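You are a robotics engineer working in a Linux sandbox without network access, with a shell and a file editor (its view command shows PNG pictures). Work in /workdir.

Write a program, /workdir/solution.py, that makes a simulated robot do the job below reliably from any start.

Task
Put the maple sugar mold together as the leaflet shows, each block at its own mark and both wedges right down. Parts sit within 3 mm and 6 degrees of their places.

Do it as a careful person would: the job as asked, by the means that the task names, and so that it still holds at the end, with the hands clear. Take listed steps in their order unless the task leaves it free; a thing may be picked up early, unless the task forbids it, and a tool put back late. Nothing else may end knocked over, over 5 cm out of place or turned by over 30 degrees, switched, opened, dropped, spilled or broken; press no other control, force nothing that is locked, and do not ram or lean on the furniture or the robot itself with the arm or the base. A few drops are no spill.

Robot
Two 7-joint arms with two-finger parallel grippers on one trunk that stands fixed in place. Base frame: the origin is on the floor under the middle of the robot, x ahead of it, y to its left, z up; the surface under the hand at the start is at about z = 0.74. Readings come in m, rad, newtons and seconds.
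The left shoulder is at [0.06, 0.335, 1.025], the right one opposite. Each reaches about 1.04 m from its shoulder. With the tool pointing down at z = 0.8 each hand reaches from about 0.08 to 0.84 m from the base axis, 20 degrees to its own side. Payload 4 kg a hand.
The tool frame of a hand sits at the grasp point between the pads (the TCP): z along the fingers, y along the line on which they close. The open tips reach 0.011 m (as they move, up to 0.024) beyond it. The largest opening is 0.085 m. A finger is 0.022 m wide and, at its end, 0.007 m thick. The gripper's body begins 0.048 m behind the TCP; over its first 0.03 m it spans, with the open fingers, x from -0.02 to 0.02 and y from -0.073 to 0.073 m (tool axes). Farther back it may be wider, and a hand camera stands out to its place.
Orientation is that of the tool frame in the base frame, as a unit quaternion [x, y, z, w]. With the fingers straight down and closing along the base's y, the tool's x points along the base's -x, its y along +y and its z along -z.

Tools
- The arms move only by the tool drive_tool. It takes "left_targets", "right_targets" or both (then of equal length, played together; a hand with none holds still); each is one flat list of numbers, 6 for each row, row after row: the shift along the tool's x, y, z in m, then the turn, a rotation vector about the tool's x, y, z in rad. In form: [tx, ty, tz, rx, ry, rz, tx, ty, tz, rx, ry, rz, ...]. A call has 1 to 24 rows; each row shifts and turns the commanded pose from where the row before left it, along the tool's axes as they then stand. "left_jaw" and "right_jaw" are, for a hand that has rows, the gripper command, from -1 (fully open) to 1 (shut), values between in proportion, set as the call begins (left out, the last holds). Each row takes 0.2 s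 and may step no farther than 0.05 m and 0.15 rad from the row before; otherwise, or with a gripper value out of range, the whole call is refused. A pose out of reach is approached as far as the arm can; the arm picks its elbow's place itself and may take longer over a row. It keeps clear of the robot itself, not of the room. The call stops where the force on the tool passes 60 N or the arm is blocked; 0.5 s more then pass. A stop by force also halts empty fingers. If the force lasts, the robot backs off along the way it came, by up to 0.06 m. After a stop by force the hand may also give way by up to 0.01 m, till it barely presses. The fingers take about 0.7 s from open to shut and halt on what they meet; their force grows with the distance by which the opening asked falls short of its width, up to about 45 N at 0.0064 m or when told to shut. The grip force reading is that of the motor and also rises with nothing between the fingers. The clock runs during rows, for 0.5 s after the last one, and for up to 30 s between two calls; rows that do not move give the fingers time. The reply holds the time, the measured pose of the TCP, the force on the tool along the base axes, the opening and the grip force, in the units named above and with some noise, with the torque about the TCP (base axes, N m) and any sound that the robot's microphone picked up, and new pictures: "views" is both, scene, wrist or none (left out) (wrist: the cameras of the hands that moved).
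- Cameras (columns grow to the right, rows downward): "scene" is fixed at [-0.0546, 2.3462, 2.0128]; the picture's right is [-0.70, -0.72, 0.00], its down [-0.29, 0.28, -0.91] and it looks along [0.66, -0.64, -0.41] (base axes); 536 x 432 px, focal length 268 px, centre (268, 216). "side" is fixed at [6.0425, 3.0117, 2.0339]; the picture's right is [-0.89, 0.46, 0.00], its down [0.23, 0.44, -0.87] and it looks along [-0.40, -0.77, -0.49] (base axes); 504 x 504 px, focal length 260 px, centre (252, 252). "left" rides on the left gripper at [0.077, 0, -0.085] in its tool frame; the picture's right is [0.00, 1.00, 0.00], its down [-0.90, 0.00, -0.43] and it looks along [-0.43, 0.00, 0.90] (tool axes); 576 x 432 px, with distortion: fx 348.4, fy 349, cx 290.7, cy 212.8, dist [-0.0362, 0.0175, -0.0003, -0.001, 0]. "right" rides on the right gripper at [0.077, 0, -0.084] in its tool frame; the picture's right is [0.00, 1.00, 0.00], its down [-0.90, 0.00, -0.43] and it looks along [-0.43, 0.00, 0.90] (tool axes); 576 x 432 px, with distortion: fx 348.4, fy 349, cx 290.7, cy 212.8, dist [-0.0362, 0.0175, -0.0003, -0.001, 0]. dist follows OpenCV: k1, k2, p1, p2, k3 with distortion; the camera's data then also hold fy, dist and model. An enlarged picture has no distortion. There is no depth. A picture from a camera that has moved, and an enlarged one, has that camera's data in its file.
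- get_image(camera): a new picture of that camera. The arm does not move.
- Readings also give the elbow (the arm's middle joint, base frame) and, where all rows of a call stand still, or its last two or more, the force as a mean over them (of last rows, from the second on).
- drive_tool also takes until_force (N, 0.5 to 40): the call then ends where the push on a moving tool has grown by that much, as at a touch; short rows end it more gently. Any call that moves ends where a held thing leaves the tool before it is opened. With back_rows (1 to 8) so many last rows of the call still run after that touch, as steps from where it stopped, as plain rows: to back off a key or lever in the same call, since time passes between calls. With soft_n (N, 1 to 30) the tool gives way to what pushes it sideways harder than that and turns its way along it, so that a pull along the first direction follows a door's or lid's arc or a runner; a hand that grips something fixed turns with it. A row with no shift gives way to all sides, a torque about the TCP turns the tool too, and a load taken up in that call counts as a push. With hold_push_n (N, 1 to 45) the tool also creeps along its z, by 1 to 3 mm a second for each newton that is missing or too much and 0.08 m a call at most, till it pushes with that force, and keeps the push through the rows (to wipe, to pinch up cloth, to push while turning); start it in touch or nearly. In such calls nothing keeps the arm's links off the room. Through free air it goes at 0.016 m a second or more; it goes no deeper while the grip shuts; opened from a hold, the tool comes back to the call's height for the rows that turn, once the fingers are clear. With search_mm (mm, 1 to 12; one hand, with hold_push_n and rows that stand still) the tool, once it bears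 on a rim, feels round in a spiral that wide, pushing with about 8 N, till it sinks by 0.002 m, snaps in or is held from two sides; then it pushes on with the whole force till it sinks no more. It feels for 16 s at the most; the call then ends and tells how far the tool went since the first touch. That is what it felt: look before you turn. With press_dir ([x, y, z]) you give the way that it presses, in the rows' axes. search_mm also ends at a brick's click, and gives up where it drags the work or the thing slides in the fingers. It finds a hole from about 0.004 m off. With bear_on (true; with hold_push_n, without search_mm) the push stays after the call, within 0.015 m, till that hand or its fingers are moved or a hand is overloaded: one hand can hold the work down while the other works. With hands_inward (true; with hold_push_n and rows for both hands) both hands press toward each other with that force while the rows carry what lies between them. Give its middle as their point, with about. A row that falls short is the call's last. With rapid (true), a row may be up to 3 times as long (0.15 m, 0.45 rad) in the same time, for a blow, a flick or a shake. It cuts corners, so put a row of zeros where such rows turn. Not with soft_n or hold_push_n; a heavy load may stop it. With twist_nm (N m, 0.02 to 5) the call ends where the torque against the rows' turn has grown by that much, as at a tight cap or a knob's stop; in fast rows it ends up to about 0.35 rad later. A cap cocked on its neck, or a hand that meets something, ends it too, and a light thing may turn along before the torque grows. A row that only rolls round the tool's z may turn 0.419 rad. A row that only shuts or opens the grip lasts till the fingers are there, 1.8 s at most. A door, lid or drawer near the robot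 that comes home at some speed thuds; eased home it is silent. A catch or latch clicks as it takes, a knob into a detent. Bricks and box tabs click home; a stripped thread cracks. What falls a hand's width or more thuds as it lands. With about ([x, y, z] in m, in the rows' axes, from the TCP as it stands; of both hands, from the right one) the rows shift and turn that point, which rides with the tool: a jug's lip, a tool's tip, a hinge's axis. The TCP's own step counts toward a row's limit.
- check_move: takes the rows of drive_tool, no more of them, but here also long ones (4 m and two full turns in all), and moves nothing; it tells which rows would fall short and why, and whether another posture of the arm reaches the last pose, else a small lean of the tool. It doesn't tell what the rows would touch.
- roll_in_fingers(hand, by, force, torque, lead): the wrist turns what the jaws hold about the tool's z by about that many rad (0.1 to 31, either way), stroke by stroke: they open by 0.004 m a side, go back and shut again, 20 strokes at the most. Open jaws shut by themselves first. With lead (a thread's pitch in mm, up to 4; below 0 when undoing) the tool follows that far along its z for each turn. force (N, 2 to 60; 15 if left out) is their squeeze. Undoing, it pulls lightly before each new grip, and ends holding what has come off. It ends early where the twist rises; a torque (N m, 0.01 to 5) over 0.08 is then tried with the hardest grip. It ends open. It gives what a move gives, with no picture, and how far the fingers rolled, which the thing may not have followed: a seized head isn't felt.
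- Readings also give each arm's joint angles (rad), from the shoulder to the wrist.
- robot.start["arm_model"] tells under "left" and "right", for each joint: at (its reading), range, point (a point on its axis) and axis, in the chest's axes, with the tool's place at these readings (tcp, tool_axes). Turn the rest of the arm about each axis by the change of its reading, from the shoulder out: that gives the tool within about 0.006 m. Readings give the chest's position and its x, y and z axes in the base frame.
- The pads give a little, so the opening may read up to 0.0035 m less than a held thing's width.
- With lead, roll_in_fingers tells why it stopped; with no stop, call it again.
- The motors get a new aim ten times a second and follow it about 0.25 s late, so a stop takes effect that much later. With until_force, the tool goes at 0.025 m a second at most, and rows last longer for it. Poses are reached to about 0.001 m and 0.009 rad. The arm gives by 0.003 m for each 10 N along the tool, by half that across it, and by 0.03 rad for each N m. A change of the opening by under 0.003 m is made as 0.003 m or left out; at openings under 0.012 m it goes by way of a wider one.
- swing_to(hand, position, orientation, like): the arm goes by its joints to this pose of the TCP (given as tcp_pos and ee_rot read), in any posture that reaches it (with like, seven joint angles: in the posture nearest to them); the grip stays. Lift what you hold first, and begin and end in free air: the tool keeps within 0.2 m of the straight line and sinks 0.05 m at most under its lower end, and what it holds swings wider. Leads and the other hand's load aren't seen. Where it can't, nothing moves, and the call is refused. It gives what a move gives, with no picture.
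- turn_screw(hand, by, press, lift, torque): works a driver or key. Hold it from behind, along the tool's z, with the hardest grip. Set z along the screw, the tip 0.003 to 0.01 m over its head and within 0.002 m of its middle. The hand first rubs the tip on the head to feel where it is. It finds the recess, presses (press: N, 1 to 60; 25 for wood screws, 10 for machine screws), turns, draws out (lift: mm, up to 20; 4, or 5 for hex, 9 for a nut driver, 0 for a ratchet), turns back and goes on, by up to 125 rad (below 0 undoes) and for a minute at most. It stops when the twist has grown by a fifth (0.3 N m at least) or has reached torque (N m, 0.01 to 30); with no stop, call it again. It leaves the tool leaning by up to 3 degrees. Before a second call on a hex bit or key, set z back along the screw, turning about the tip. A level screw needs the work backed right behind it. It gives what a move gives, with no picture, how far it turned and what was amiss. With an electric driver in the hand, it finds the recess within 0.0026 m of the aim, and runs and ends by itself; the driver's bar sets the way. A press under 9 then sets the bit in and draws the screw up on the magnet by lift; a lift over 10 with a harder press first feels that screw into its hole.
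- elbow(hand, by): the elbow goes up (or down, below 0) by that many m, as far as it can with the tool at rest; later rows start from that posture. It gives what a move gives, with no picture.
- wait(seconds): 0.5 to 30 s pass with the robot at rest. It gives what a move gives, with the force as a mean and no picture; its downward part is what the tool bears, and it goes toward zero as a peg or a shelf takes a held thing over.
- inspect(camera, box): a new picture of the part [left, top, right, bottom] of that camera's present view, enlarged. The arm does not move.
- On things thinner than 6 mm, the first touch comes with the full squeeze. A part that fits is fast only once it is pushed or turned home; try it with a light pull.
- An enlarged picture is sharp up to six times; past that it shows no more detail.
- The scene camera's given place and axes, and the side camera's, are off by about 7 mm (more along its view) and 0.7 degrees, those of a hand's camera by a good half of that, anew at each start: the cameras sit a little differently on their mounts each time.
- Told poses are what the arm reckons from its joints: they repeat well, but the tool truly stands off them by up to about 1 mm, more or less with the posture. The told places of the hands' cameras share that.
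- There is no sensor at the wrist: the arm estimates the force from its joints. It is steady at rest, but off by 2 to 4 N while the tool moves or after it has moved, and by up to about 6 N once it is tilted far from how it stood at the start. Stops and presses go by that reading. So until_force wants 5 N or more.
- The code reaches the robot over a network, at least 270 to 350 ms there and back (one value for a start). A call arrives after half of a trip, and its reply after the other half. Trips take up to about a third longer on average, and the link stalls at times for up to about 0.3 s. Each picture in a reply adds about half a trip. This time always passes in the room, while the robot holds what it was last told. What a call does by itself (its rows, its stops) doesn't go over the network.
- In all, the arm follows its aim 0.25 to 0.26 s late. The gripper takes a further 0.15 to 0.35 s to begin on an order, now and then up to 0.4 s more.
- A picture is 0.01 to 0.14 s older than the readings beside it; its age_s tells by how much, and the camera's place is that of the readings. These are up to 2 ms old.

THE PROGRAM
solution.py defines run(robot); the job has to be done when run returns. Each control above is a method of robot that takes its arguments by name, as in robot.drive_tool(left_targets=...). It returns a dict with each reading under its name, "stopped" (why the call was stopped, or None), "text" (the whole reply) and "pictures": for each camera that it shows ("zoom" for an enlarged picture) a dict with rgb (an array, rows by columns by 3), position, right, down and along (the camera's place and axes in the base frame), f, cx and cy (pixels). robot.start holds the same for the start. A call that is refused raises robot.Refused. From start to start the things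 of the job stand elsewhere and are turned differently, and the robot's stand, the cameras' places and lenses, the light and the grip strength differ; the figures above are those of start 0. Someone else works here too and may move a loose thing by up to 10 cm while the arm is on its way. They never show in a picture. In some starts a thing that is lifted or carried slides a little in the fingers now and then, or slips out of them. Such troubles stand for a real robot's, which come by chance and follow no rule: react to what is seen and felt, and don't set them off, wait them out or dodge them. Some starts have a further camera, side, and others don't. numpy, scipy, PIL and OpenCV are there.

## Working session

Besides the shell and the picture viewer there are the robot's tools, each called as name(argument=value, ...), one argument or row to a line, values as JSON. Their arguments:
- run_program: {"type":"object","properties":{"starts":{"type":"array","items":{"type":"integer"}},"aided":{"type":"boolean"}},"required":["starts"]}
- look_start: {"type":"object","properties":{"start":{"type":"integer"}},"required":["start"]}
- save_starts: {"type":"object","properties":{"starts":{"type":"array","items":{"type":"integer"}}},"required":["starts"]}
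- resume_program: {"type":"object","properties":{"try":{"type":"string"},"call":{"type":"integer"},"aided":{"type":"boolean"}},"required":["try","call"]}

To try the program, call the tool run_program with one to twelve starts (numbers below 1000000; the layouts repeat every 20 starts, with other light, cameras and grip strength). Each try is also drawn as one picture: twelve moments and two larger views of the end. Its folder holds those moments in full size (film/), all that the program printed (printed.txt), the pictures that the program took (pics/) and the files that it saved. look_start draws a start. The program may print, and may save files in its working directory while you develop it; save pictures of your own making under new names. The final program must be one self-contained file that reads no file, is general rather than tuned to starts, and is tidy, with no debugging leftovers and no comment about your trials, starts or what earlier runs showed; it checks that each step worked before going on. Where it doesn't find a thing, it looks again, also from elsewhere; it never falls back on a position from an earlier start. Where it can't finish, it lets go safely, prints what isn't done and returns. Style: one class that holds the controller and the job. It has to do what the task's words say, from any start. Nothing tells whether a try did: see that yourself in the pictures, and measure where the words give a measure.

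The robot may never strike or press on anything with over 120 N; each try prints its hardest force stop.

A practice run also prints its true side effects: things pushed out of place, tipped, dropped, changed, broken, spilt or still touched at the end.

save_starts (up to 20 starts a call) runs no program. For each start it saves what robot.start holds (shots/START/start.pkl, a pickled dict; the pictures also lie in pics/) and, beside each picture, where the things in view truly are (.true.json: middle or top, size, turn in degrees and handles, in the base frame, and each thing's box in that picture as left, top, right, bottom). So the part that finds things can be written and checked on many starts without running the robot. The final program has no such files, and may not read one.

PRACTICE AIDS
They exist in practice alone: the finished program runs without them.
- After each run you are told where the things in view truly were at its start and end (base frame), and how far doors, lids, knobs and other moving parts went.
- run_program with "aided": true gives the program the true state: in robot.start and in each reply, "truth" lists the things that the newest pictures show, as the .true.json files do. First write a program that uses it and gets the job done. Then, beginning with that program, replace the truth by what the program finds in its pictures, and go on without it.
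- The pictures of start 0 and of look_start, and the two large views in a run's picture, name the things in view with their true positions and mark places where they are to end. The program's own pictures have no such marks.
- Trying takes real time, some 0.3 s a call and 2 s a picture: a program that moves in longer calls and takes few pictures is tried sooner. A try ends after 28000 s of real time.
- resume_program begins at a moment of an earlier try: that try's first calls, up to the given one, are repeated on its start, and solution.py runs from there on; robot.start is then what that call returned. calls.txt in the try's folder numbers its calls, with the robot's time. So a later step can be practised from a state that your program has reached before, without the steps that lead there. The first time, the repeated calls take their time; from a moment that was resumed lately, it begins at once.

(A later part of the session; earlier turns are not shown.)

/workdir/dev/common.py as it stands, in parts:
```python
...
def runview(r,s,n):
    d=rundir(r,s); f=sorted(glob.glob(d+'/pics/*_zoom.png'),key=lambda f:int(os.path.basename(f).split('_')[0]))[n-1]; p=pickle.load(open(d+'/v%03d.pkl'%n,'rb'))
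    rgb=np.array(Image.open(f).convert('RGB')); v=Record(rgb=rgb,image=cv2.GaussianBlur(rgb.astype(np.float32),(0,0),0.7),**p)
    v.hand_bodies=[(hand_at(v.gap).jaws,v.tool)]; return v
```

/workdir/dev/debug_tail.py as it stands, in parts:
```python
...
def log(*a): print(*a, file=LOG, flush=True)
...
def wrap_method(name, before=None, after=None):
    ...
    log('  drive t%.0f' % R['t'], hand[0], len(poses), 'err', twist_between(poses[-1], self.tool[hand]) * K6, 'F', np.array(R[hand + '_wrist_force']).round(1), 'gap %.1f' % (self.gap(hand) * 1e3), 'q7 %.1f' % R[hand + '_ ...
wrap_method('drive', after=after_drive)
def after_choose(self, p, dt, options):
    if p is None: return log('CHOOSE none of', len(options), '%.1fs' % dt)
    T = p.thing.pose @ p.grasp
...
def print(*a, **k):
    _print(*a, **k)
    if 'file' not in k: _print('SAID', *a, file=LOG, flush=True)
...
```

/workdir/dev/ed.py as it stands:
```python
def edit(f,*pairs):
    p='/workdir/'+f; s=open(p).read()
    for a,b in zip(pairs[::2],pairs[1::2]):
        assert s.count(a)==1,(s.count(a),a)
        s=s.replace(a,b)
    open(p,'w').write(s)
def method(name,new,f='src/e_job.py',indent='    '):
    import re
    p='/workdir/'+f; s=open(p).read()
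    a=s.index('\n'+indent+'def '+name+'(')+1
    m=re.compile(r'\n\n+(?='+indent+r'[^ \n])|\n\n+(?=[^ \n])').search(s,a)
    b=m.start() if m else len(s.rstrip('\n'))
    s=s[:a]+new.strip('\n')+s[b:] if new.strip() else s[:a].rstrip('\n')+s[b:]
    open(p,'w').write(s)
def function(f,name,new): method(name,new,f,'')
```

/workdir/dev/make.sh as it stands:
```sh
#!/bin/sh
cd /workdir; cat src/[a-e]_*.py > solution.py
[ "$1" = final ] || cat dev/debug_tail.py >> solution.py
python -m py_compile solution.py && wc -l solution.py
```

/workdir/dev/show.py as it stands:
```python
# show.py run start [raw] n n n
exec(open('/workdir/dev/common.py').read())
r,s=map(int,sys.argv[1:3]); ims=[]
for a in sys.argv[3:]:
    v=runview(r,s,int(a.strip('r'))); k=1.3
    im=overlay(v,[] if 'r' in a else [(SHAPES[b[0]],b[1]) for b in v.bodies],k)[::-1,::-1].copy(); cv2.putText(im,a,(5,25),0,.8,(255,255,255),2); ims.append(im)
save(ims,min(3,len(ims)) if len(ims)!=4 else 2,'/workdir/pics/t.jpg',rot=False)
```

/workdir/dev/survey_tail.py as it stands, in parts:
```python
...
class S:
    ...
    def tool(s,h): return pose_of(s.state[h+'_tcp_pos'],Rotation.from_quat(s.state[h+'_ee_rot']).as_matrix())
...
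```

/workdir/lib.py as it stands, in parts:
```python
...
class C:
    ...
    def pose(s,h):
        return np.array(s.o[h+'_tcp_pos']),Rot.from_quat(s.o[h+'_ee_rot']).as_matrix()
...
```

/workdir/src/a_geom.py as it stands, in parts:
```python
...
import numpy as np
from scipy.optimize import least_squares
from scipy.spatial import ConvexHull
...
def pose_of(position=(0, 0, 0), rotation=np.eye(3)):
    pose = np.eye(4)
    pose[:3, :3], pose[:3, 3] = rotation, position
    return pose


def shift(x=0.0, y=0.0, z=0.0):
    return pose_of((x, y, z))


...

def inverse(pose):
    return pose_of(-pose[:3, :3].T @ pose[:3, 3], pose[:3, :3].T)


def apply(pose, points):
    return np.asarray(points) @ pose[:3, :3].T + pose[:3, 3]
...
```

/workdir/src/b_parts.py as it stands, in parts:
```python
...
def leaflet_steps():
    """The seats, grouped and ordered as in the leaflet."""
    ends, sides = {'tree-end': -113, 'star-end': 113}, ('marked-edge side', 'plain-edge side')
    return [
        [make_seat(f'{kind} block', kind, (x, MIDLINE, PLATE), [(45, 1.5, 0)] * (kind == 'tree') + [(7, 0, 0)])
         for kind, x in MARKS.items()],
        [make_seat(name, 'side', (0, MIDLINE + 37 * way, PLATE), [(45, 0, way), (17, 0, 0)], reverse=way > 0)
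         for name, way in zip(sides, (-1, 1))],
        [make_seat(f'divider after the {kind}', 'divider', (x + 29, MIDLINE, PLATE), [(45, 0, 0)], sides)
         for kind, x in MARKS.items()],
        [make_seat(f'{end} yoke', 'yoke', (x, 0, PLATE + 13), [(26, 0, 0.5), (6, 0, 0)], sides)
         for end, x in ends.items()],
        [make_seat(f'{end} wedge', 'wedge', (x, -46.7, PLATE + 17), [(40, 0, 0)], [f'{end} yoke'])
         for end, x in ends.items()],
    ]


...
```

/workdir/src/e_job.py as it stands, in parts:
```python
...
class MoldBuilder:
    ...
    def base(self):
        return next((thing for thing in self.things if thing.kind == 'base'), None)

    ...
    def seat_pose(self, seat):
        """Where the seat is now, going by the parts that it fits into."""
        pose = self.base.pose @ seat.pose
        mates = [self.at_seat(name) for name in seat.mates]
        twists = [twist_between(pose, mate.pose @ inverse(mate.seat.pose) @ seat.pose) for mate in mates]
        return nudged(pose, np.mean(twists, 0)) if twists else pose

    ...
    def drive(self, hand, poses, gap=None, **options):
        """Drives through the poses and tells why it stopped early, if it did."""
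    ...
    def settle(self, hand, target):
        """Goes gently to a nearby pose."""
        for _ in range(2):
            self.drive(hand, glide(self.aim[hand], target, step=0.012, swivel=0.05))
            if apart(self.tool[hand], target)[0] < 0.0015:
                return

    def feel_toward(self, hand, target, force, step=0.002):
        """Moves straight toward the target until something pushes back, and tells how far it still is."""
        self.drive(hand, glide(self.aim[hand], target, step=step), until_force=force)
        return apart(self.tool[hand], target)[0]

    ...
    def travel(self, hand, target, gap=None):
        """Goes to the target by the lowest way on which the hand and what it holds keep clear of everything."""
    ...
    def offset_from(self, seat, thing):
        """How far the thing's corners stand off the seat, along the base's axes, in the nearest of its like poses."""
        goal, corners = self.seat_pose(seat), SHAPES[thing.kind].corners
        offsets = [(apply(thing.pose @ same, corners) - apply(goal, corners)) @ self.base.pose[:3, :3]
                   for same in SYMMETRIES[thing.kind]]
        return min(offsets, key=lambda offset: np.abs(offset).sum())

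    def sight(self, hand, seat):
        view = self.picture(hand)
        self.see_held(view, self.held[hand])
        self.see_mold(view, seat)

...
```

```bash
cd /workdir && sed -n 85,330p runs/009_start3/log.txt | cut -c1-220
```

```text
    fit heart 0.90 217 [-0.04  0.01  0.02  0.03  0.06  0.01]
    fit mold 0.82 341 [-0.22  0.32 -0.11 -0.02 -0.    0.01]
   offset [ 0.46  0.12 -0.62] [ 0.56  0.28 -0.34]
  drive t126 r 1 err [ 0.19 -0.02  0.38 -0.33 -0.12  0.03] F [-1.7 -2.2  1.5] gap 64.8 q7 1.4   
  drive t127 r 5 err [-0.16  0.45 -0.2   0.    0.    0.  ] F [ 0.3 -3.   0.8] gap 64.8 q7 1.5   
  pic 20 right
    fit mold 0.86 789 [ 0.16 -0.12 -0.27  0.    0.02  0.02]
    fit heart 0.91 230 [-0.18 -0.08 -0.33 -0.35  0.04  0.13]
SEATED heart block [ 0.24 -0.   -0.88] [ 0.48  0.21 -0.72]
CHOOSE star right star block cost 0.96 of 724 tip [0.  0.  4.5] w 54 open 76 part 64 lean 0 0.1s
  drive t132 r 12 err [-0.17 -0.2  -0.36 -0.1   0.29  0.14] F [-1.  -1.5 -0.1] gap 76.7 q7 1.2   
  pic 21 right
    fit star 0.92 246 [-0.23 -0.59 -1.33 -0.5  -0.08 -0.09]
    fit star 0.92 246 [-0.24 -0.61 -1.34 -0.51 -0.07 -0.1 ]
  drive t134 r 4 err [-0.14  0.49 -0.42  0.01 -0.05 -0.09] F [-0.7 -1.4  0.3] gap 76.7 q7 1.2   
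  pic 22 right
    fit star 0.94 246 [-0.08 -0.24 -0.13  0.02 -0.02  0.08]
  drive t136 r 1 err [-0.06  0.74  0.11 -0.01 -0.03 -0.17] F [-0.5 -1.1  0.3] gap 76.7 q7 1.2   
  drive t139 r 8 err [-0.37  0.14 -0.89 -0.01 -0.03 -0.17] F [ 0.9 -1.   1.1] gap 76.7 q7 1.1 {'until_force': 9}  
  drive t141 r 1 err [-0.2  -0.19 -0.01 -0.01 -0.02 -0.14] F [ 0.7 -0.8  1.1] gap 53.6 q7 1.1   
  drive t142 r 2 err [-0.5 -0.4  0.4  0.   0.   0. ] F [ 1.3 -1.7 -0.8] gap 53.6 q7 1.2   
  pic 23 right
    fit star 0.91 268 [-0.28 -0.61  0.21 -0.22  0.06 -0.14]
  drive t147 r 14 err [-0.47 -0.04 -0.51  0.12  0.02  0.06] F [-1.2 -2.1  1. ] gap 53.6 q7 1.6   
  pic 24 right
    fit star 0.89 269 [ 0.06  0.03 -0.07 -0.06  0.35  0.05]
    fit mold 0.90 478 [-0.4   0.33  0.15 -0.03 -0.01  0.04]
   offset [ 0.39 -0.21 23.95] [ 0.57 -0.16 24.35]
  drive t148 r 2 err [-0.34 -0.    0.04  0.11 -0.1  -0.06] F [-0.8 -3.1  1. ] gap 53.6 q7 1.6   
  pic 25 right
    fit star 0.88 269 [ 0.03  0.03 -0.    0.12 -0.04  0.15]
    fit mold 0.89 476 [-0.12  0.09  0.13 -0.01 -0.   -0.03]
   offset [-0.27  0.16 10.73] [-0.19  0.3  10.95]
  drive t150 r 1 err [-0.21 -0.11 -0.3   0.26 -0.02  0.12] F [-1.1 -2.6  1. ] gap 53.6 q7 1.6   
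  drive t153 r 6 err [ 0.33 -0.6   5.5   0.22 -0.25  0.12] F [ 0.1 -1.9  1.8] gap 53.6 q7 1.6 {'until_force': 7} stopped in row 6 (right hand): the force on the tool changed by as much as was asked; the commanded pose no
  pic 26 right
    fit star 0.83 269 [-0.01  0.04  0.03  0.15 -0.02 -0.02]
    fit mold 0.87 463 [-0.09 -0.04 -0.07 -0.01 -0.    0.01]
   offset [0.57 0.11 4.4 ] [0.69 0.3  4.85]
  drive t154 r 1 err [-0.74  0.69 -0.01 -0.07  0.41  0.2 ] F [-1.  -2.5 -0.1] gap 53.6 q7 1.6   
  pic 27 right
    fit star 0.89 269 [ 0.02 -0.06 -0.07 -0.17  0.05 -0.04]
    fit mold 0.89 476 [ 0.11 -0.11 -0.06  0.01 -0.01 -0.  ]
   offset [-0.88  0.5  10.52] [-0.75  0.67 11.11]
  drive t156 r 1 err [-0.8   0.81 -0.42 -0.25  0.47  0.05] F [-0.7 -2.5  0.3] gap 53.6 q7 1.6   
  drive t158 r 6 err [-0.77  0.32  7.08 -0.25  0.47  0.05] F [-1.4 -2.8  1.4] gap 53.6 q7 1.6 {'until_force': 7} stopped in row 5 (right hand): the force on the tool changed by as much as was asked; the commanded pose no
  pic 28 right
    fit star 0.89 269 [ 0.08 -0.06 -0.09  0.02 -0.07  0.01]
    fit mold 0.89 470 [-0.25  0.03 -0.08  0.01  0.01  0.  ]
   offset [-0.64  0.39  5.67] [-0.54  0.55  6.18]
  drive t160 r 1 err [-0.05  0.03 -0.02  0.22 -0.29 -0.42] F [-1.4 -2.3 -0.4] gap 53.6 q7 1.6   
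  pic 29 right
    fit star 0.87 269 [-0.09  0.07  0.11 -0.02  0.05  0.03]
    fit mold 0.88 472 [ 0.3   0.13  0.05 -0.   -0.02 -0.  ]
   offset [ 0.32  0.23 10.42] [ 0.73  0.63 10.73]
  drive t161 r 1 err [ 0.6  -0.23 -0.58  0.09 -0.19 -0.5 ] F [-1.7 -1.8 -0.2] gap 53.6 q7 1.6   
  drive t164 r 6 err [ 0.33 -0.52  0.12 -0.25 -0.13 -0.03] F [-1.5 -1.4  2.4] gap 53.6 q7 1.6 {'until_force': 7}  
  pic 30 right
    fit star 0.86 231 [-0.1   0.09  0.13  0.19  0.05 -0.03]
    fit mold 0.86 444 [-0.15 -0.04 -0.09 -0.    0.02  0.02]
   offset [ 1.19  0.08 -0.76] [ 1.33  0.19 -0.61]
  drive t166 r 1 err [ 0.16 -0.32  0.1  -0.09 -0.12 -0.02] F [-1.7 -1.4  2.3] gap 64.4 q7 1.6   
  drive t168 r 6 err [-0.04 -0.35  0.8   0.    0.    0.  ] F [-1.1 -1.3  1.6] gap 64.4 q7 1.6   
  pic 31 right
    fit mold 0.90 775 [ 0.07  0.18 -0.16  0.   -0.01 -0.01]
    fit star 0.93 246 [-0.1  -0.07 -0.49 -0.22  0.09  0.08]
SEATED star block [ 1.16  0.02 -1.3 ] [ 1.22  0.1  -1.04]
CHOOSE tree right tree block cost 1.22 of 380 tip [0.  0.  6.5] w 54 open 76 part 64 lean 3 0.1s
  drive t179 r 38 err [-0.26  0.42  0.08  0.02 -0.1   0.16] F [-1.  -0.2  1.1] gap 76.3 q7 -1.7   
  pic 32 right
    fit tree 0.95 285 [-0.31 -0.12 -1.89  0.77  0.14 -1.62]
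    fit tree 0.95 285 [-0.3  -0.14 -1.86  0.73  0.07 -1.76]
  drive t181 r 4 err [-0.13 -0.34 -0.23  0.2  -0.15 -0.12] F [-2.5 -0.2  1.1] gap 76.3 q7 -1.7   
  pic 33 right
    fit tree 0.94 285 [-0.14  0.53 -0.25  0.64  0.46  0.04]
  drive t183 r 1 err [ 0.19 -0.17 -0.3  -0.09 -0.05 -0.16] F [-2.3 -0.6  1. ] gap 76.3 q7 -1.7   
  drive t185 r 8 err [-0.54  0.4   0.67  0.07 -0.1  -0.16] F [-1.7 -1.2  1.6] gap 76.3 q7 -1.6 {'until_force': 9}  
  drive t187 r 1 err [-0.33  0.32  0.74  0.05 -0.08 -0.13] F [-1.8 -1.4  1.5] gap 54.0 q7 -1.6   
  drive t189 r 2 err [ 0.    0.1   0.7   0.05 -0.1   0.1 ] F [-1.8 -1.   0.3] gap 54.0 q7 -1.6   
  pic 34 right
    fit tree 0.92 270 [ 0.02  0.33  0.44  0.81  0.79 -0.03]
  drive t193 r 16 err [-0.39  0.58 -1.85 -0.05  0.1  -0.12] F [-2.2 -1.2  0. ] gap 54.0 q7 -1.2   
  pic 35 right
    fit tree 0.86 271 [-0.11  0.03 -0.09  0.12  0.09 -0.12]
    fit mold 0.92 524 [-0.35 -0.45  0.16 -0.01  0.05 -0.03]
   offset [ 1.55  0.42 61.09] [ 1.92  0.75 61.22]
  drive t195 r 2 err [-0.19  0.23 -1.75 -0.42  0.    0.15] F [-2.7 -1.8  1.6] gap 54.0 q7 -1.2   
  drive t196 r 1 err [ 0.01  0.13 -1.25 -0.42  0.    0.15] F [-2.8 -1.9  1.5] gap 54.0 q7 -1.2   
  pic 36 right
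    fit tree 0.85 265 [ 0.04 -0.09  0.08 -0.07  0.02  0.03]
    fit mold 0.91 510 [ 0.11 -0.2  -0.05 -0.02  0.06 -0.  ]
   offset [ 1.79  0.18 47.56] [ 2.01  0.43 48.03]
  drive t198 r 1 err [-0.16  0.13 -0.36  0.12 -0.03  0.17] F [-2.3 -2.2  1.9] gap 54.0 q7 -1.2   
  drive t203 r 19 err [ 0.18  0.44  0.54  0.12 -0.03  0.17] F [-1.2 -1.8  2.3] gap 54.0 q7 -1.2 {'until_force': 7}  
  pic 37 right
    fit tree 0.88 270 [-0.02  0.07 -0.07 -0.09 -0.    0.  ]
    fit mold 0.87 506 [ 0.11  0.2  -0.05 -0.04  0.06 -0.02]
   offset [ 2.19  0.62 11.17] [ 2.4   0.81 11.34]
  drive t204 r 1 err [ 0.36  1.03  0.28  0.07 -0.09  0.19] F [-0.8 -3.   2. ] gap 54.0 q7 -1.2   
  drive t207 r 6 err [-0.27  0.35  5.48 -0.04 -0.07 -0.27] F [-1.3 -2.4  1.5] gap 54.0 q7 -1.2 {'until_force': 7} stopped in row 6 (right hand): the force on the tool changed by as much as was asked; the commanded pose n
  pic 38 right
    fit tree 0.87 271 [-0.01  0.02 -0.04  0.08 -0.07 -0.03]
    fit mold 0.87 423 [-0.34 -0.12 -0.09 -0.06  0.05 -0.03]
   offset [0.21 0.22 4.22] [0.5  0.51 4.48]
  drive t208 r 1 err [ 0.51  0.04  0.51  0.21 -0.21  0.19] F [-2.1 -2.2  0.4] gap 54.0 q7 -1.2   
  pic 39 right
    fit tree 0.88 270 [ 0.01  0.01  0.02 -0.04  0.06  0.01]
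    fit mold 0.87 462 [ 0.11  0.38  0.13  0.01 -0.   -0.01]
   offset [ 0.89  0.44 11.38] [ 1.11  0.66 11.64]
  drive t210 r 1 err [ 0.24 -0.11  0.09  0.07 -0.02  0.22] F [-2.4 -1.9  0.9] gap 54.0 q7 -1.2   
  drive t212 r 6 err [-0.19 -0.17  5.39  0.07 -0.02  0.22] F [-2.4 -1.7  1.1] gap 54.0 q7 -1.2 {'until_force': 7} stopped in row 6 (right hand): the force on the tool changed by as much as was asked; the commanded pose n
  pic 40 right
    fit tree 0.89 262 [ 0.01 -0.04  0.02  0.05 -0.1  -0.03]
    fit mold 0.86 409 [-0.11 -0.26  0.16  0.01  0.02  0.03]
   offset [0.25 0.19 4.02] [0.43 0.38 4.35]
  drive t214 r 1 err [ 0.06  0.32 -0.47 -0.19  0.15 -0.08] F [-3.5 -1.1 -0.5] gap 54.0 q7 -1.2   
  pic 41 right
    fit tree 0.88 270 [-0.03  0.03 -0.03 -0.03  0.12  0.04]
    fit mold 0.88 500 [ 0.19 -0.04 -0.19  0.01 -0.   -0.01]
   offset [ 1.55  0.7  11.  ] [ 1.68  0.85 11.23]
  drive t216 r 1 err [ 0.19  0.6  -0.2  -0.11  0.25 -0.03] F [-3.1 -1.1  0.2] gap 54.0 q7 -1.2   
  drive t218 r 6 err [-0.43  0.83  5.9  -0.11  0.25 -0.03] F [-3.2 -1.7  1.8] gap 54.0 q7 -1.2 {'until_force': 7} stopped in row 6 (right hand): the force on the tool changed by as much as was asked; the commanded pose n
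  pic 42 right
    fit tree 0.88 270 [ 0.01 -0.02  0.01  0.   -0.04 -0.  ]
    fit mold 0.87 434 [ 0.21  0.08  0.19 -0.02  0.    0.  ]
   offset [0.76 0.84 4.77] [0.88 0.97 4.97]
  drive t220 r 1 err [ 0.97 -1.11 -0.08 -0.09 -0.37 -0.04] F [-3.6 -2.7  0.3] gap 54.0 q7 -1.2   
  pic 43 right
    fit tree 0.88 270 [ 0.01  0.02  0.02  0.    0.   -0.04]
    fit mold 0.88 493 [-0.21 -0.13 -0.24 -0.   -0.01 -0.  ]
   offset [ 1.45 -0.23 11.08] [ 1.7  -0.1  11.45]
  drive t222 r 1 err [ 0.39 -0.58  0.18 -0.08 -0.37 -0.08] F [-3.8 -2.3  1.1] gap 54.0 q7 -1.2   
  drive t224 r 6 err [ 0.36 -0.24  0.68 -0.06 -0.25 -0.19] F [-4.  -1.5  3.1] gap 54.0 q7 -1.2 {'until_force': 7}  
  pic 44 right
    fit tree 0.88 235 [-0.01  0.01 -0.04  0.04 -0.1   0.03]
    fit mold 0.86 395 [0.24 0.05 0.17 0.02 0.04 0.03]
   offset [ 0.19  0.19 -0.74] [ 0.48  0.37 -0.21]
  drive t226 r 1 err [ 0.29 -0.19  0.45 -0.07 -0.31 -0.15] F [-3.5 -1.7  1.9] gap 64.1 q7 -1.2   
  drive t228 r 5 err [ 0.73 -0.63  0.12  0.11 -0.02  0.  ] F [-1.5 -2.3 -0.1] gap 64.1 q7 -1.2   
  pic 45 right
    fit mold 0.89 896 [-0.15 -0.3  -0.49 -0.05 -0.07  0.04]
    fit tree 0.93 249 [ 0.04 -0.11 -0.08  0.07  0.26  0.03]
SEATED tree block [ 0.35  0.12 -0.69] [ 0.54  0.27 -0.41]
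  drive t234 r 19 err [ 0.   -1.2  -0.9   0.06 -0.32 -0.21] F [ 0.  -0.6 -0.4] gap 63.7 q7 1.7   
CHOOSE side left marked-edge side cost 0.66 of 2400 tip [-12.    0.   21.5] w 18 open 40 part 28 lean 0 0.7s
  drive t242 l 28 err [-0.47 -0.41 -0.31 -0.03  0.16  0.1 ] F [-1.2  0.2  0.4] gap 40.3 q7 -1.9   
  pic 46 left
    fit side 0.97 336 [ 0.39  1.56  0.11  0.13  0.03 -0.02]
    fit side 0.97 336 [ 0.4   1.62  0.19  0.15  0.   -0.02]
  drive t244 l 4 err [-0.82  1.23 -0.8  -0.23  0.06 -0.04] F [-0.8  0.2  1.2] gap 40.3 q7 -1.9   
  drive t245 l 1 err [-0.12 -0.37 -0.5  -0.23  0.06 -0.04] F [-0.8  0.7  1. ] gap 40.3 q7 -1.9   
  pic 47 left
    fit side 0.97 258 [ 0.19  0.11  0.38  0.08 -0.06 -0.02]
  drive t247 l 1 err [-0.06 -0.02  0.44 -0.23  0.03 -0.02] F [-1.3  0.8  0.6] gap 40.3 q7 -1.9   
  drive t249 l 8 err [-0.61  0.18 -0.36  0.26  0.04 -0.02] F [-1.1  0.4  1.2] gap 40.3 q7 -1.9 {'until_force': 9}  
  drive t251 l 1 err [ 0.01  0.05 -0.49  0.21  0.03 -0.01] F [-1.2  1.   2.1] gap 18.0 q7 -1.9   
  drive t252 l 2 err [-0.2  0.3  0.1  0.   0.   0. ] F [-1.   0.5 -1.3] gap 18.0 q7 -1.9   
  pic 48 left
    fit side 0.93 151 [ 1.36 -1.24 -0.28  0.12  0.17 -0.09]
  drive t257 l 18 err [-0.67 -0.47 -0.83  0.15 -0.06  0.05] F [ 0.1  0.4 -0.8] gap 18.0 q7 -0.7   
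  pic 49 left
    fit side 0.91 150 [ 0.02 -0.24  0.31 -0.41 -0.02  0.03]
    fit mold 0.89 700 [ 1.12  2.5   0.46  0.02 -0.04 -0.1 ]
   offset [ 0.31 -2.07 61.81] [ 0.54 -0.89 62.86]
  drive t259 l 2 err [-0.19 -0.18 -0.89 -0.27 -0.03  0.29] F [-0.4  1.6  0. ] gap 18.0 q7 -0.7   
  pic 50 left
    fit side 0.92 151 [ 0.02 -0.11  0.02 -0.16 -0.01 -0.  ]
    fit mold 0.90 662 [ 0.15 -0.06  0.21  0.01 -0.01  0.04]
   offset [ 0.35  0.7  47.88] [ 0.65  1.91 49.19]
  drive t261 l 1 err [ 0.07 -0.5  -0.17  0.13 -0.14 -0.22] F [-0.7  0.3 -0.5] gap 18.0 q7 -0.7   
  drive t265 l 14 err [-0.04  0.14  0.32  0.04 -0.   -0.11] F [-1.5 -2.   0.8] gap 18.0 q7 -0.8 {'until_force': 7}  
  pic 51 left
    fit side 0.90 151 [ 0.05 -0.22  0.14 -0.3   0.15  0.04]
    fit mold 0.86 611 [-0.26  1.17  0.16 -0.06  0.04 -0.46]
   offset [ 1.62 -0.49 21.38] [ 1.87  1.39 21.68]
  drive t266 l 1 err [ 0.28 -0.83  0.9   0.14  0.05  0.05] F [-1.1 -1.6  0.2] gap 18.0 q7 -0.8   
  drive t268 l 11 err [ 0.01  0.07 17.68  0.03 -0.51  0.05] F [-0.6 -0.3  2.1] gap 18.0 q7 -0.8 {'until_force': 7} stopped in row 5 (left hand): the force on the tool changed by as much as was asked; the commanded pose n
  pic 52 left
    fit side 0.89 151 [-0.01 -0.09  0.01 -0.22 -0.09 -0.  ]
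    fit mold 0.81 328 [ 0.56  2.36 -0.33 -0.03 -0.03 -0.42]
   offset [ 1.16 -0.72 15.47] [ 2.09  1.61 18.56]
  drive t270 l 1 err [ 0.16 -0.45 -0.22 -0.14  0.71  0.12] F [-0.8 -2.2 -0.4] gap 18.0 q7 -0.7   
  pic 53 left
    fit side 0.88 151 [ 0.03 -0.06  0.04 -0.06 -0.01 -0.  ]
    fit mold 0.89 129 [-0.37  1.24  0.12 -0.04 -0.03 -0.65]
   offset [ 1.13 -1.3  19.18] [ 2.75  2.55 22.07]
  drive t272 l 1 err [-0.26  0.35 -0.41  0.29  0.06 -0.18] F [-1.2 -0.2  0.6] gap 18.0 q7 -0.7   
  drive t274 l 11 err [ 0.05 -0.41 18.4  -0.25 -0.29 -0.18] F [-1.4  0.3  1.5] gap 18.0 q7 -0.7 {'until_force': 7} stopped in row 6 (left hand): the force on the tool changed by as much as was asked; the commanded pose n
  pic 54 left
    fit side 0.89 152 [-0.04  0.03 -0.04 -0.06 -0.12 -0.01]
    fit mold 0.89 102 [ 0.47  2.31  2.16  0.01  0.03 -0.94]
   offset [ 0.32 -1.99 13.68] [ 3.74  1.35 17.44]
  drive t276 l 1 err [-0.54  0.42 -0.21  0.17  0.75  0.43] F [-0.7 -2.1 -2. ] gap 18.0 q7 -0.7   
  pic 55 left
    fit side 0.89 152 [ 0.07 -0.04  0.05 -0.06 -0.09 -0.01]
    fit mold 0.00 0 [ 0.  0.  0.  0. -0.  0.]
    fit mold 0.00 0 [ 0.  0.  0.  0. -0.  0.]
Traceback (most recent call last):
  File "solution.py", line 1345, in run
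    job.build()
    ~~~~~~~~~^^
  File "solution.py", line 1271, in build
    self.fill(self.open_seats())
    ~~~~~~~~~^^^^^^^^^^^^^^^^^^^
  File "solution.py", line 1292, in g
    r = f(self, *a, **k)
  File "solution.py", line 1216, in fill
    self.insert(hand, seat)
    ~~~~~~~~~~~^^^^^^^^^^^^
  File "solution.py", line 1193, in insert
    self.sight(hand, seat)
    ~~~~~~~~~~^^^^^^^^^^^^
  File "solution.py", line 1292, in g
    r = f(self, *a, **k)
  File "solution.py", line 1176, in sight
    self.see_mold(view, seat)
    ~~~~~~~~~~~~~^^^^^^^^^^^^
  File "solution.py", line 1292, in g
    r = f(self, *a, **k)
  File "solution.py", line 1054, in see_mold
    raise RuntimeError('the mold is not where it was')
RuntimeError: the mold is not where it was

SAID CRASH RuntimeError('the mold is not where it was')
SAID seated 3 t 275.5 cpu 38
```

```bash
cd /workdir && python dev/show.py 9 3 50 51 52 53 54 55
```

```text
(no output)
```

View /workdir/pics/t.jpg

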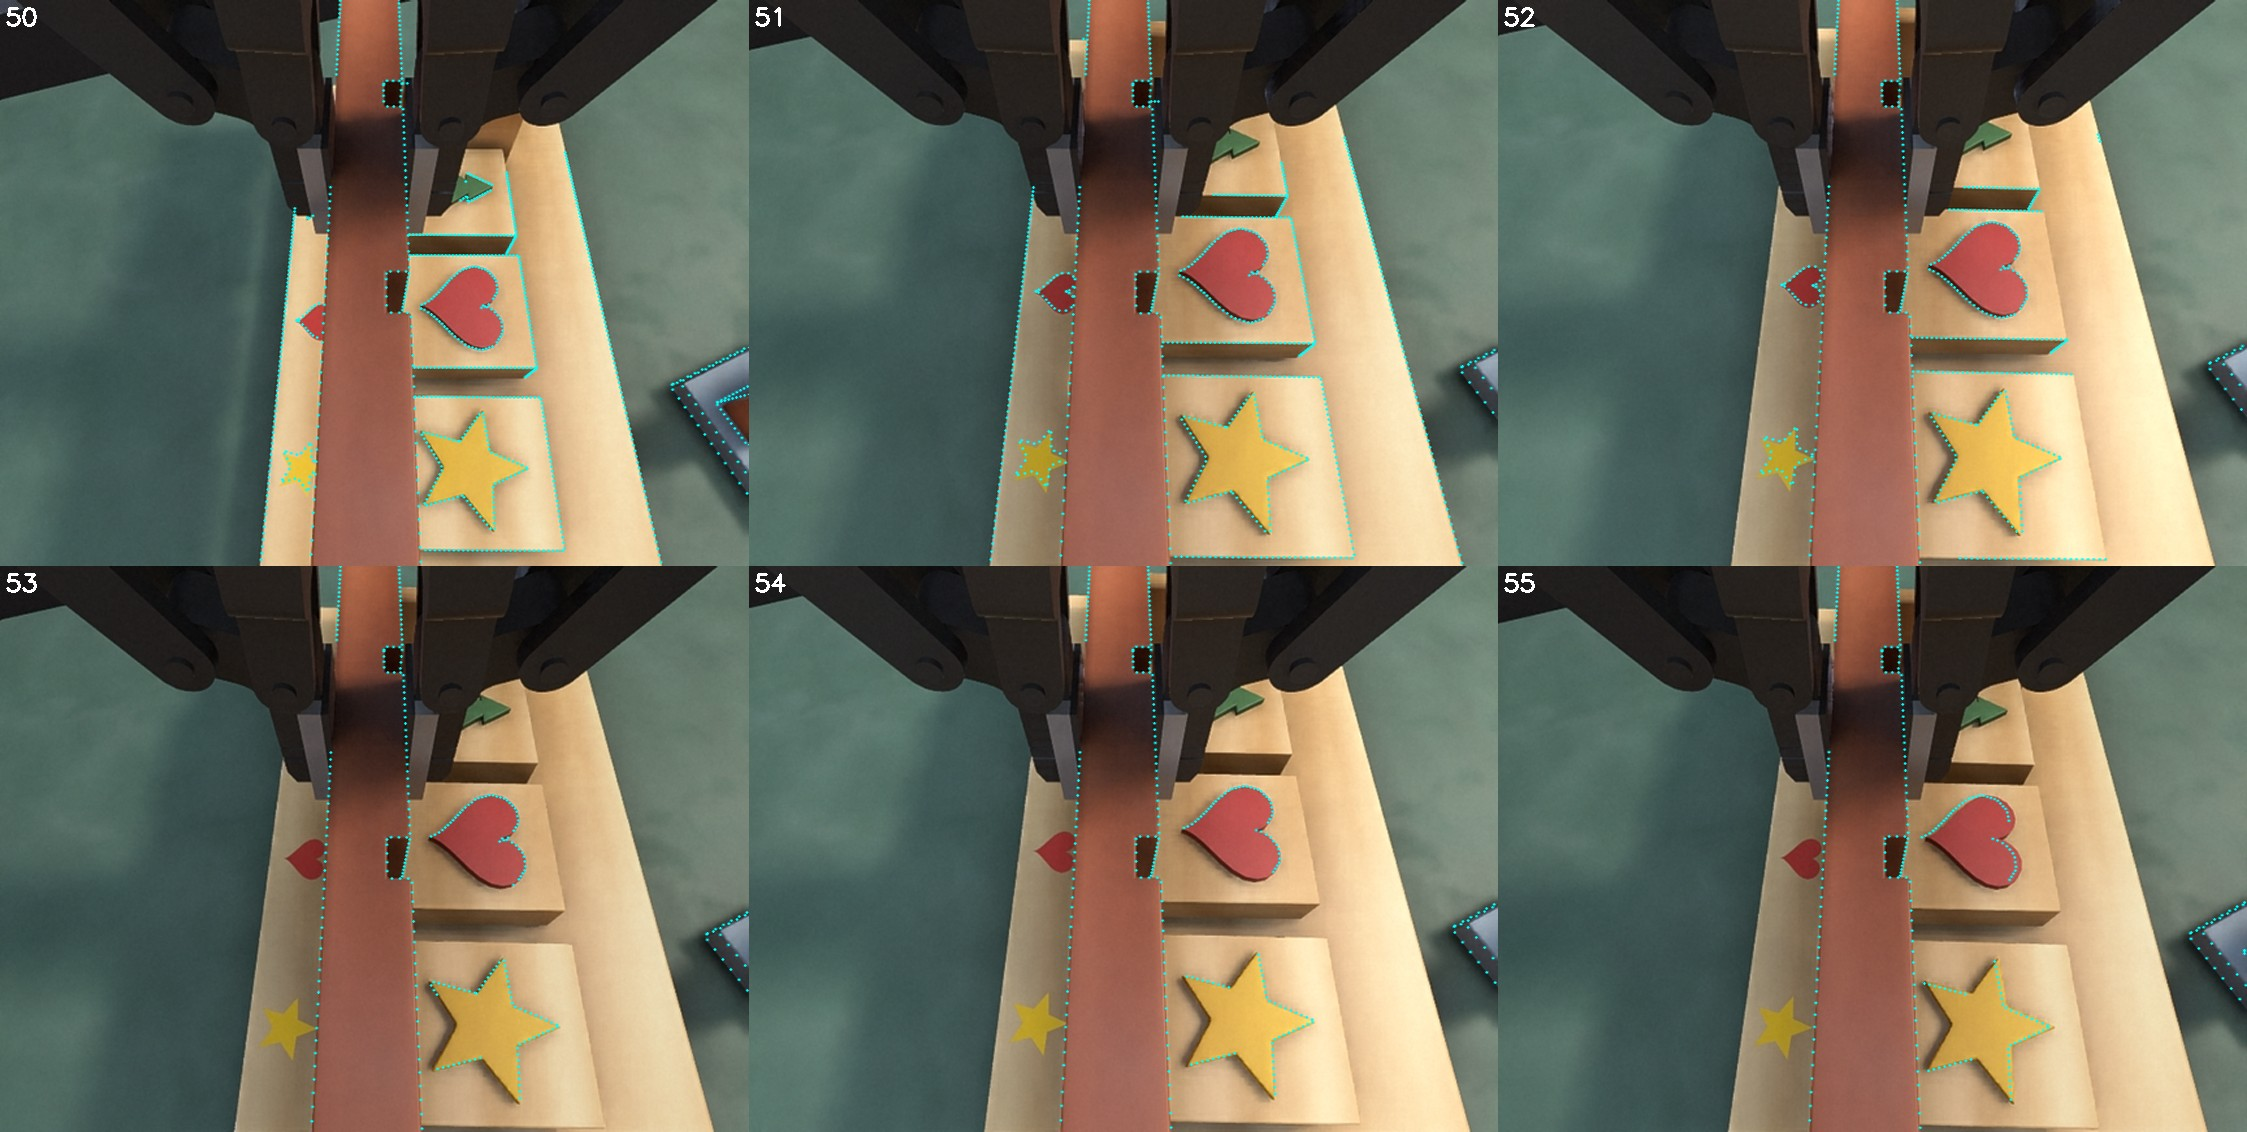

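```bash
cd /workdir && cat > dev/t.py <<'E'
exec(open('/workdir/dev/common.py').read())
for n in (30,45,49,50,51,52,53,54):
    v=runview(9,3,n)
    print(n,[(k,'%.1e'%np.abs(p[:3,:3]@p[:3,:3].T-np.eye(3)).max()) for k,p,s in v.bodies if k in('base','side','heart')])
E
python dev/t.py
```

```text
30 [('base', '1.4e-10'), ('side', '6.7e-16'), ('side', '4.4e-16'), ('heart', '1.4e-10')]
45 [('base', '7.5e-05'), ('side', '6.7e-16'), ('side', '4.4e-16'), ('heart', '7.5e-05')]
49 [('base', '2.3e-04'), ('side', '6.7e-16'), ('side', '1.1e-15'), ('heart', '2.3e-04')]
50 [('base', '6.8e-04'), ('side', '6.7e-16'), ('side', '8.9e-16'), ('heart', '6.8e-04')]
51 [('base', '2.0e-03'), ('side', '6.7e-16'), ('side', '1.1e-15'), ('heart', '2.0e-03')]
52 [('base', '6.1e-03'), ('side', '6.7e-16'), ('side', '2.1e-15'), ('heart', '6.1e-03')]
53 [('base', '1.8e-02'), ('side', '6.7e-16'), ('side', '3.2e-15'), ('heart', '1.8e-02')]
54 [('base', '5.3e-02'), ('side', '6.7e-16'), ('side', '4.3e-15'), ('heart', '5.3e-02')]
```

```bash
cd /workdir && cat > dev/t.py <<'E'
exec(open('/workdir/dev/ed.py').read())
edit('src/a_geom.py',"""def inverse(pose):
    return pose_of(-pose[:3, :3].T @ pose[:3, 3], pose[:3, :3].T)


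""","","from scipy.optimize","from numpy.linalg import inv as inverse\nfrom scipy.optimize")
edit('src/b_parts.py',"[(45, 0, way), (17, 0, 0)]","[(45, 0, way), (17, 0, 0.7 * way)]")
method('insert','''
    def feel_round(self, hand, force):
        """Feels round for the opening on whose rim the held part stands, and pushes it in."""
        self.drive(hand, [self.aim[hand]], hold_push_n=force, search_mm=2.5, press_dir=(-self.tool[hand][2, :3]).tolist())
        self.aim[hand] = self.tool[hand]

    def insert(self, hand, seat):
        """Lowers the held part through the seat's gates, lining it up by sight at each and feeling its way down."""
        thing = self.held[hand]

        def tool_for(height, x=0, y=0):
            return shift(*self.base.pose[:3, :3] @ (x, y, height)) @ self.seat_pose(seat) @ inverse(thing.grip)

        def reached(floor):
            self.sight(hand, seat)
            return self.offset_from(seat, thing)[:, 2].mean() < max(floor, 0) + 0.002

        self.travel(hand, tool_for(seat.gates[0, 0] + 0.018, *seat.gates[0, 1:]))
        self.sight(hand, seat)
        for (height, *aside), floor in zip(seat.gates, [*(seat.gates[1:, 0] + 0.004), -0.001]):
            for number in range(4):
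                if number or height == seat.gates[0, 0]:
                    self.settle(hand, tool_for(height + 0.004, *aside))
                    self.sight(hand, seat)
                self.settle(hand, tool_for(height + 0.003, *aside))
                self.feel_toward(hand, tool_for(floor, *aside), 8)
                if reached(floor):
                    break
                self.feel_round(hand, 10)
                if reached(floor):
                    break
            else:
                raise RuntimeError(f'the {seat.name} does not go in')
''')
edit('dev/debug_tail.py',"wrap_method('drive', after=after_drive)","wrap_method('drive', after=after_drive)\nwrap_method('feel_round', after=lambda self, *a: log('   SEARCH', self.readings['text'][:420].replace('\\n', ' | ')))")
E
python dev/t.py && dev/make.sh
```

```text
1355 solution.py
```

run_program(
  starts=[0,3],
)

```text
start 0: the program ran to its end; ended at 145 s after 70 calls; force stops 0; side effects: none; picture: runs/010_start0/film.png
truly, at the start (base frame, m): mold base middle [0.504, -0.006, 0.771], turned -180.0 degrees; tree block middle [0.413, -0.384, 0.749], turned 95.0 degrees; heart block middle [0.522, -0.175, 0.756], turned -85.0 degrees; star block middle [0.525, -0.304, 0.76], turned 45.0 degrees; divider middle [0.61, -0.245, 0.783], turned -90.0 degrees; divider middle [0.61, -0.305, 0.783], turned -90.0 degrees; divider middle [0.61, -0.365, 0.783], turned -90.0 degrees; mold side middle [0.508, 0.32, 0.773], turned -90.0 degrees; yoke middle [0.62, 0.391, 0.773], turned 0.0 degrees; wedge middle [0.683, 0.354, 0.781], turned -90.0 degrees; mold side middle [0.56, 0.32, 0.773], turned 90.0 degrees; yoke middle [0.62, 0.247, 0.773], turned 0.0 degrees; wedge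 middle [0.683, 0.284, 0.781], turned -90.0 degrees; mold print board middle [0.565, -0.305, 0.752], turned -90.0 degrees; mold frame board middle [0.598, 0.32, 0.76], turned -90.0 degrees; sugar mold leaflet middle [0.847, 0.077, 0.873], turned -92.0 degrees
truly, at the end (base frame, m): mold base middle [0.504, -0.006, 0.771], turned -180.0 degrees; heart block middle [0.53, -0.113, 0.749], turned -89.0 degrees; divider middle [0.61, -0.245, 0.783], turned -90.0 degrees; divider middle [0.61, -0.305, 0.783], turned -90.0 degrees; divider middle [0.61, -0.365, 0.783], turned -90.0 degrees; mold side middle [0.508, 0.32, 0.773], turned -90.0 degrees; yoke middle [0.62, 0.391, 0.773], turned 0.0 degrees; wedge middle [0.683, 0.354, 0.781], turned -90.0 degrees; mold side middle [0.56, 0.32, 0.773], turned 90.0 degrees; yoke middle [0.62, 0.247, 0.773], turned 0.0 degrees; wedge middle [0.683, 0.284, 0.781], turned -90.0 degrees; mold print board middle [0.565, -0.305, 0.752], turned -90.0 degrees; battery charger middle [0.46, 0.78, 0.89], turned 90.0 degrees; mold frame board middle [0.598, 0.32, 0.76], turned -90.0 degrees; lamp battery middle [0.63, 0.72, 0.881], turned -86.0 degrees; sugar mold leaflet middle [0.847, 0.077, 0.873], turned -92.0 degrees
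CRASH RuntimeError('the heart is not where it was')
seated 2 t 144.0 cpu 33

start 3: the program ran to its end; ended at 460 s after 217 calls; force stops 0; side effects: sm divider2 is still touched; picture: runs/010_start3/film.png
truly, at the start (base frame, m): mold base middle [0.565, -0.118, 0.771], turned -19.0 degrees; tree block middle [0.47, -0.457, 0.749], turned -126.0 degrees; heart block middle [0.572, -0.318, 0.76], turned -166.0 degrees; star block middle [0.557, -0.405, 0.76], turned -90.0 degrees; divider middle [0.66, -0.345, 0.783], turned -90.0 degrees; divider middle [0.66, -0.405, 0.783], turned -90.0 degrees; divider middle [0.66, -0.465, 0.783], turned -90.0 degrees; mold side middle [0.552, 0.207, 0.773], turned -88.0 degrees; yoke middle [0.647, 0.313, 0.768], turned -174.0 degrees; wedge middle [0.725, 0.249, 0.781], turned -88.0 degrees; mold side middle [0.604, 0.209, 0.773], turned 92.0 degrees; yoke middle [0.666, 0.139, 0.773], turned 2.0 degrees; wedge middle [0.728, 0.179, 0.781], turned -88.0 degrees; mold frame board middle [0.642, 0.211, 0.76], turned -88.0 degrees; mold print board middle [0.615, -0.405, 0.752], turned -90.0 degrees
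truly, at the end (base frame, m): mold base middle [0.455, -0.029, 0.771], turned -21.0 degrees; tree block middle [0.402, -0.006, 0.767], turned -21.0 degrees; heart block middle [0.456, -0.026, 0.767], turned -21.0 degrees; star block middle [0.51, -0.047, 0.767], turned -21.0 degrees; divider middle [0.66, -0.345, 0.783], turned -90.0 degrees; divider middle [0.66, -0.405, 0.783], turned -90.0 degrees; divider middle [0.428, -0.016, 0.788], turned -21.0 degrees; mold side middle [0.442, -0.061, 0.78], turned -21.0 degrees; yoke middle [0.647, 0.313, 0.768], turned -174.0 degrees; wedge middle [0.725, 0.249, 0.781], turned -88.0 degrees; mold side middle [0.469, 0.008, 0.78], turned 159.0 degrees; yoke middle [0.666, 0.139, 0.773], turned 2.0 degrees; wedge middle [0.728, 0.179, 0.781], turned -88.0 degrees; battery charger middle [0.51, 0.68, 0.89], turned 90.0 degrees; battery charger power button middle [0.468, 0.728, 0.923], slid to -0.0 (shut 0.0, open 0.003); mold frame board middle [0.642, 0.211, 0.76], turned -88.0 degrees
truly, parts that move: battery charger power button slides from 0 (shut) to 3 (open) mm: -0 at the start, -0 to -0 on the way, -0 at the end
CRASH RuntimeError('the divider after the tree does not go in')
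seated 5 t 459.7 cpu 43
```

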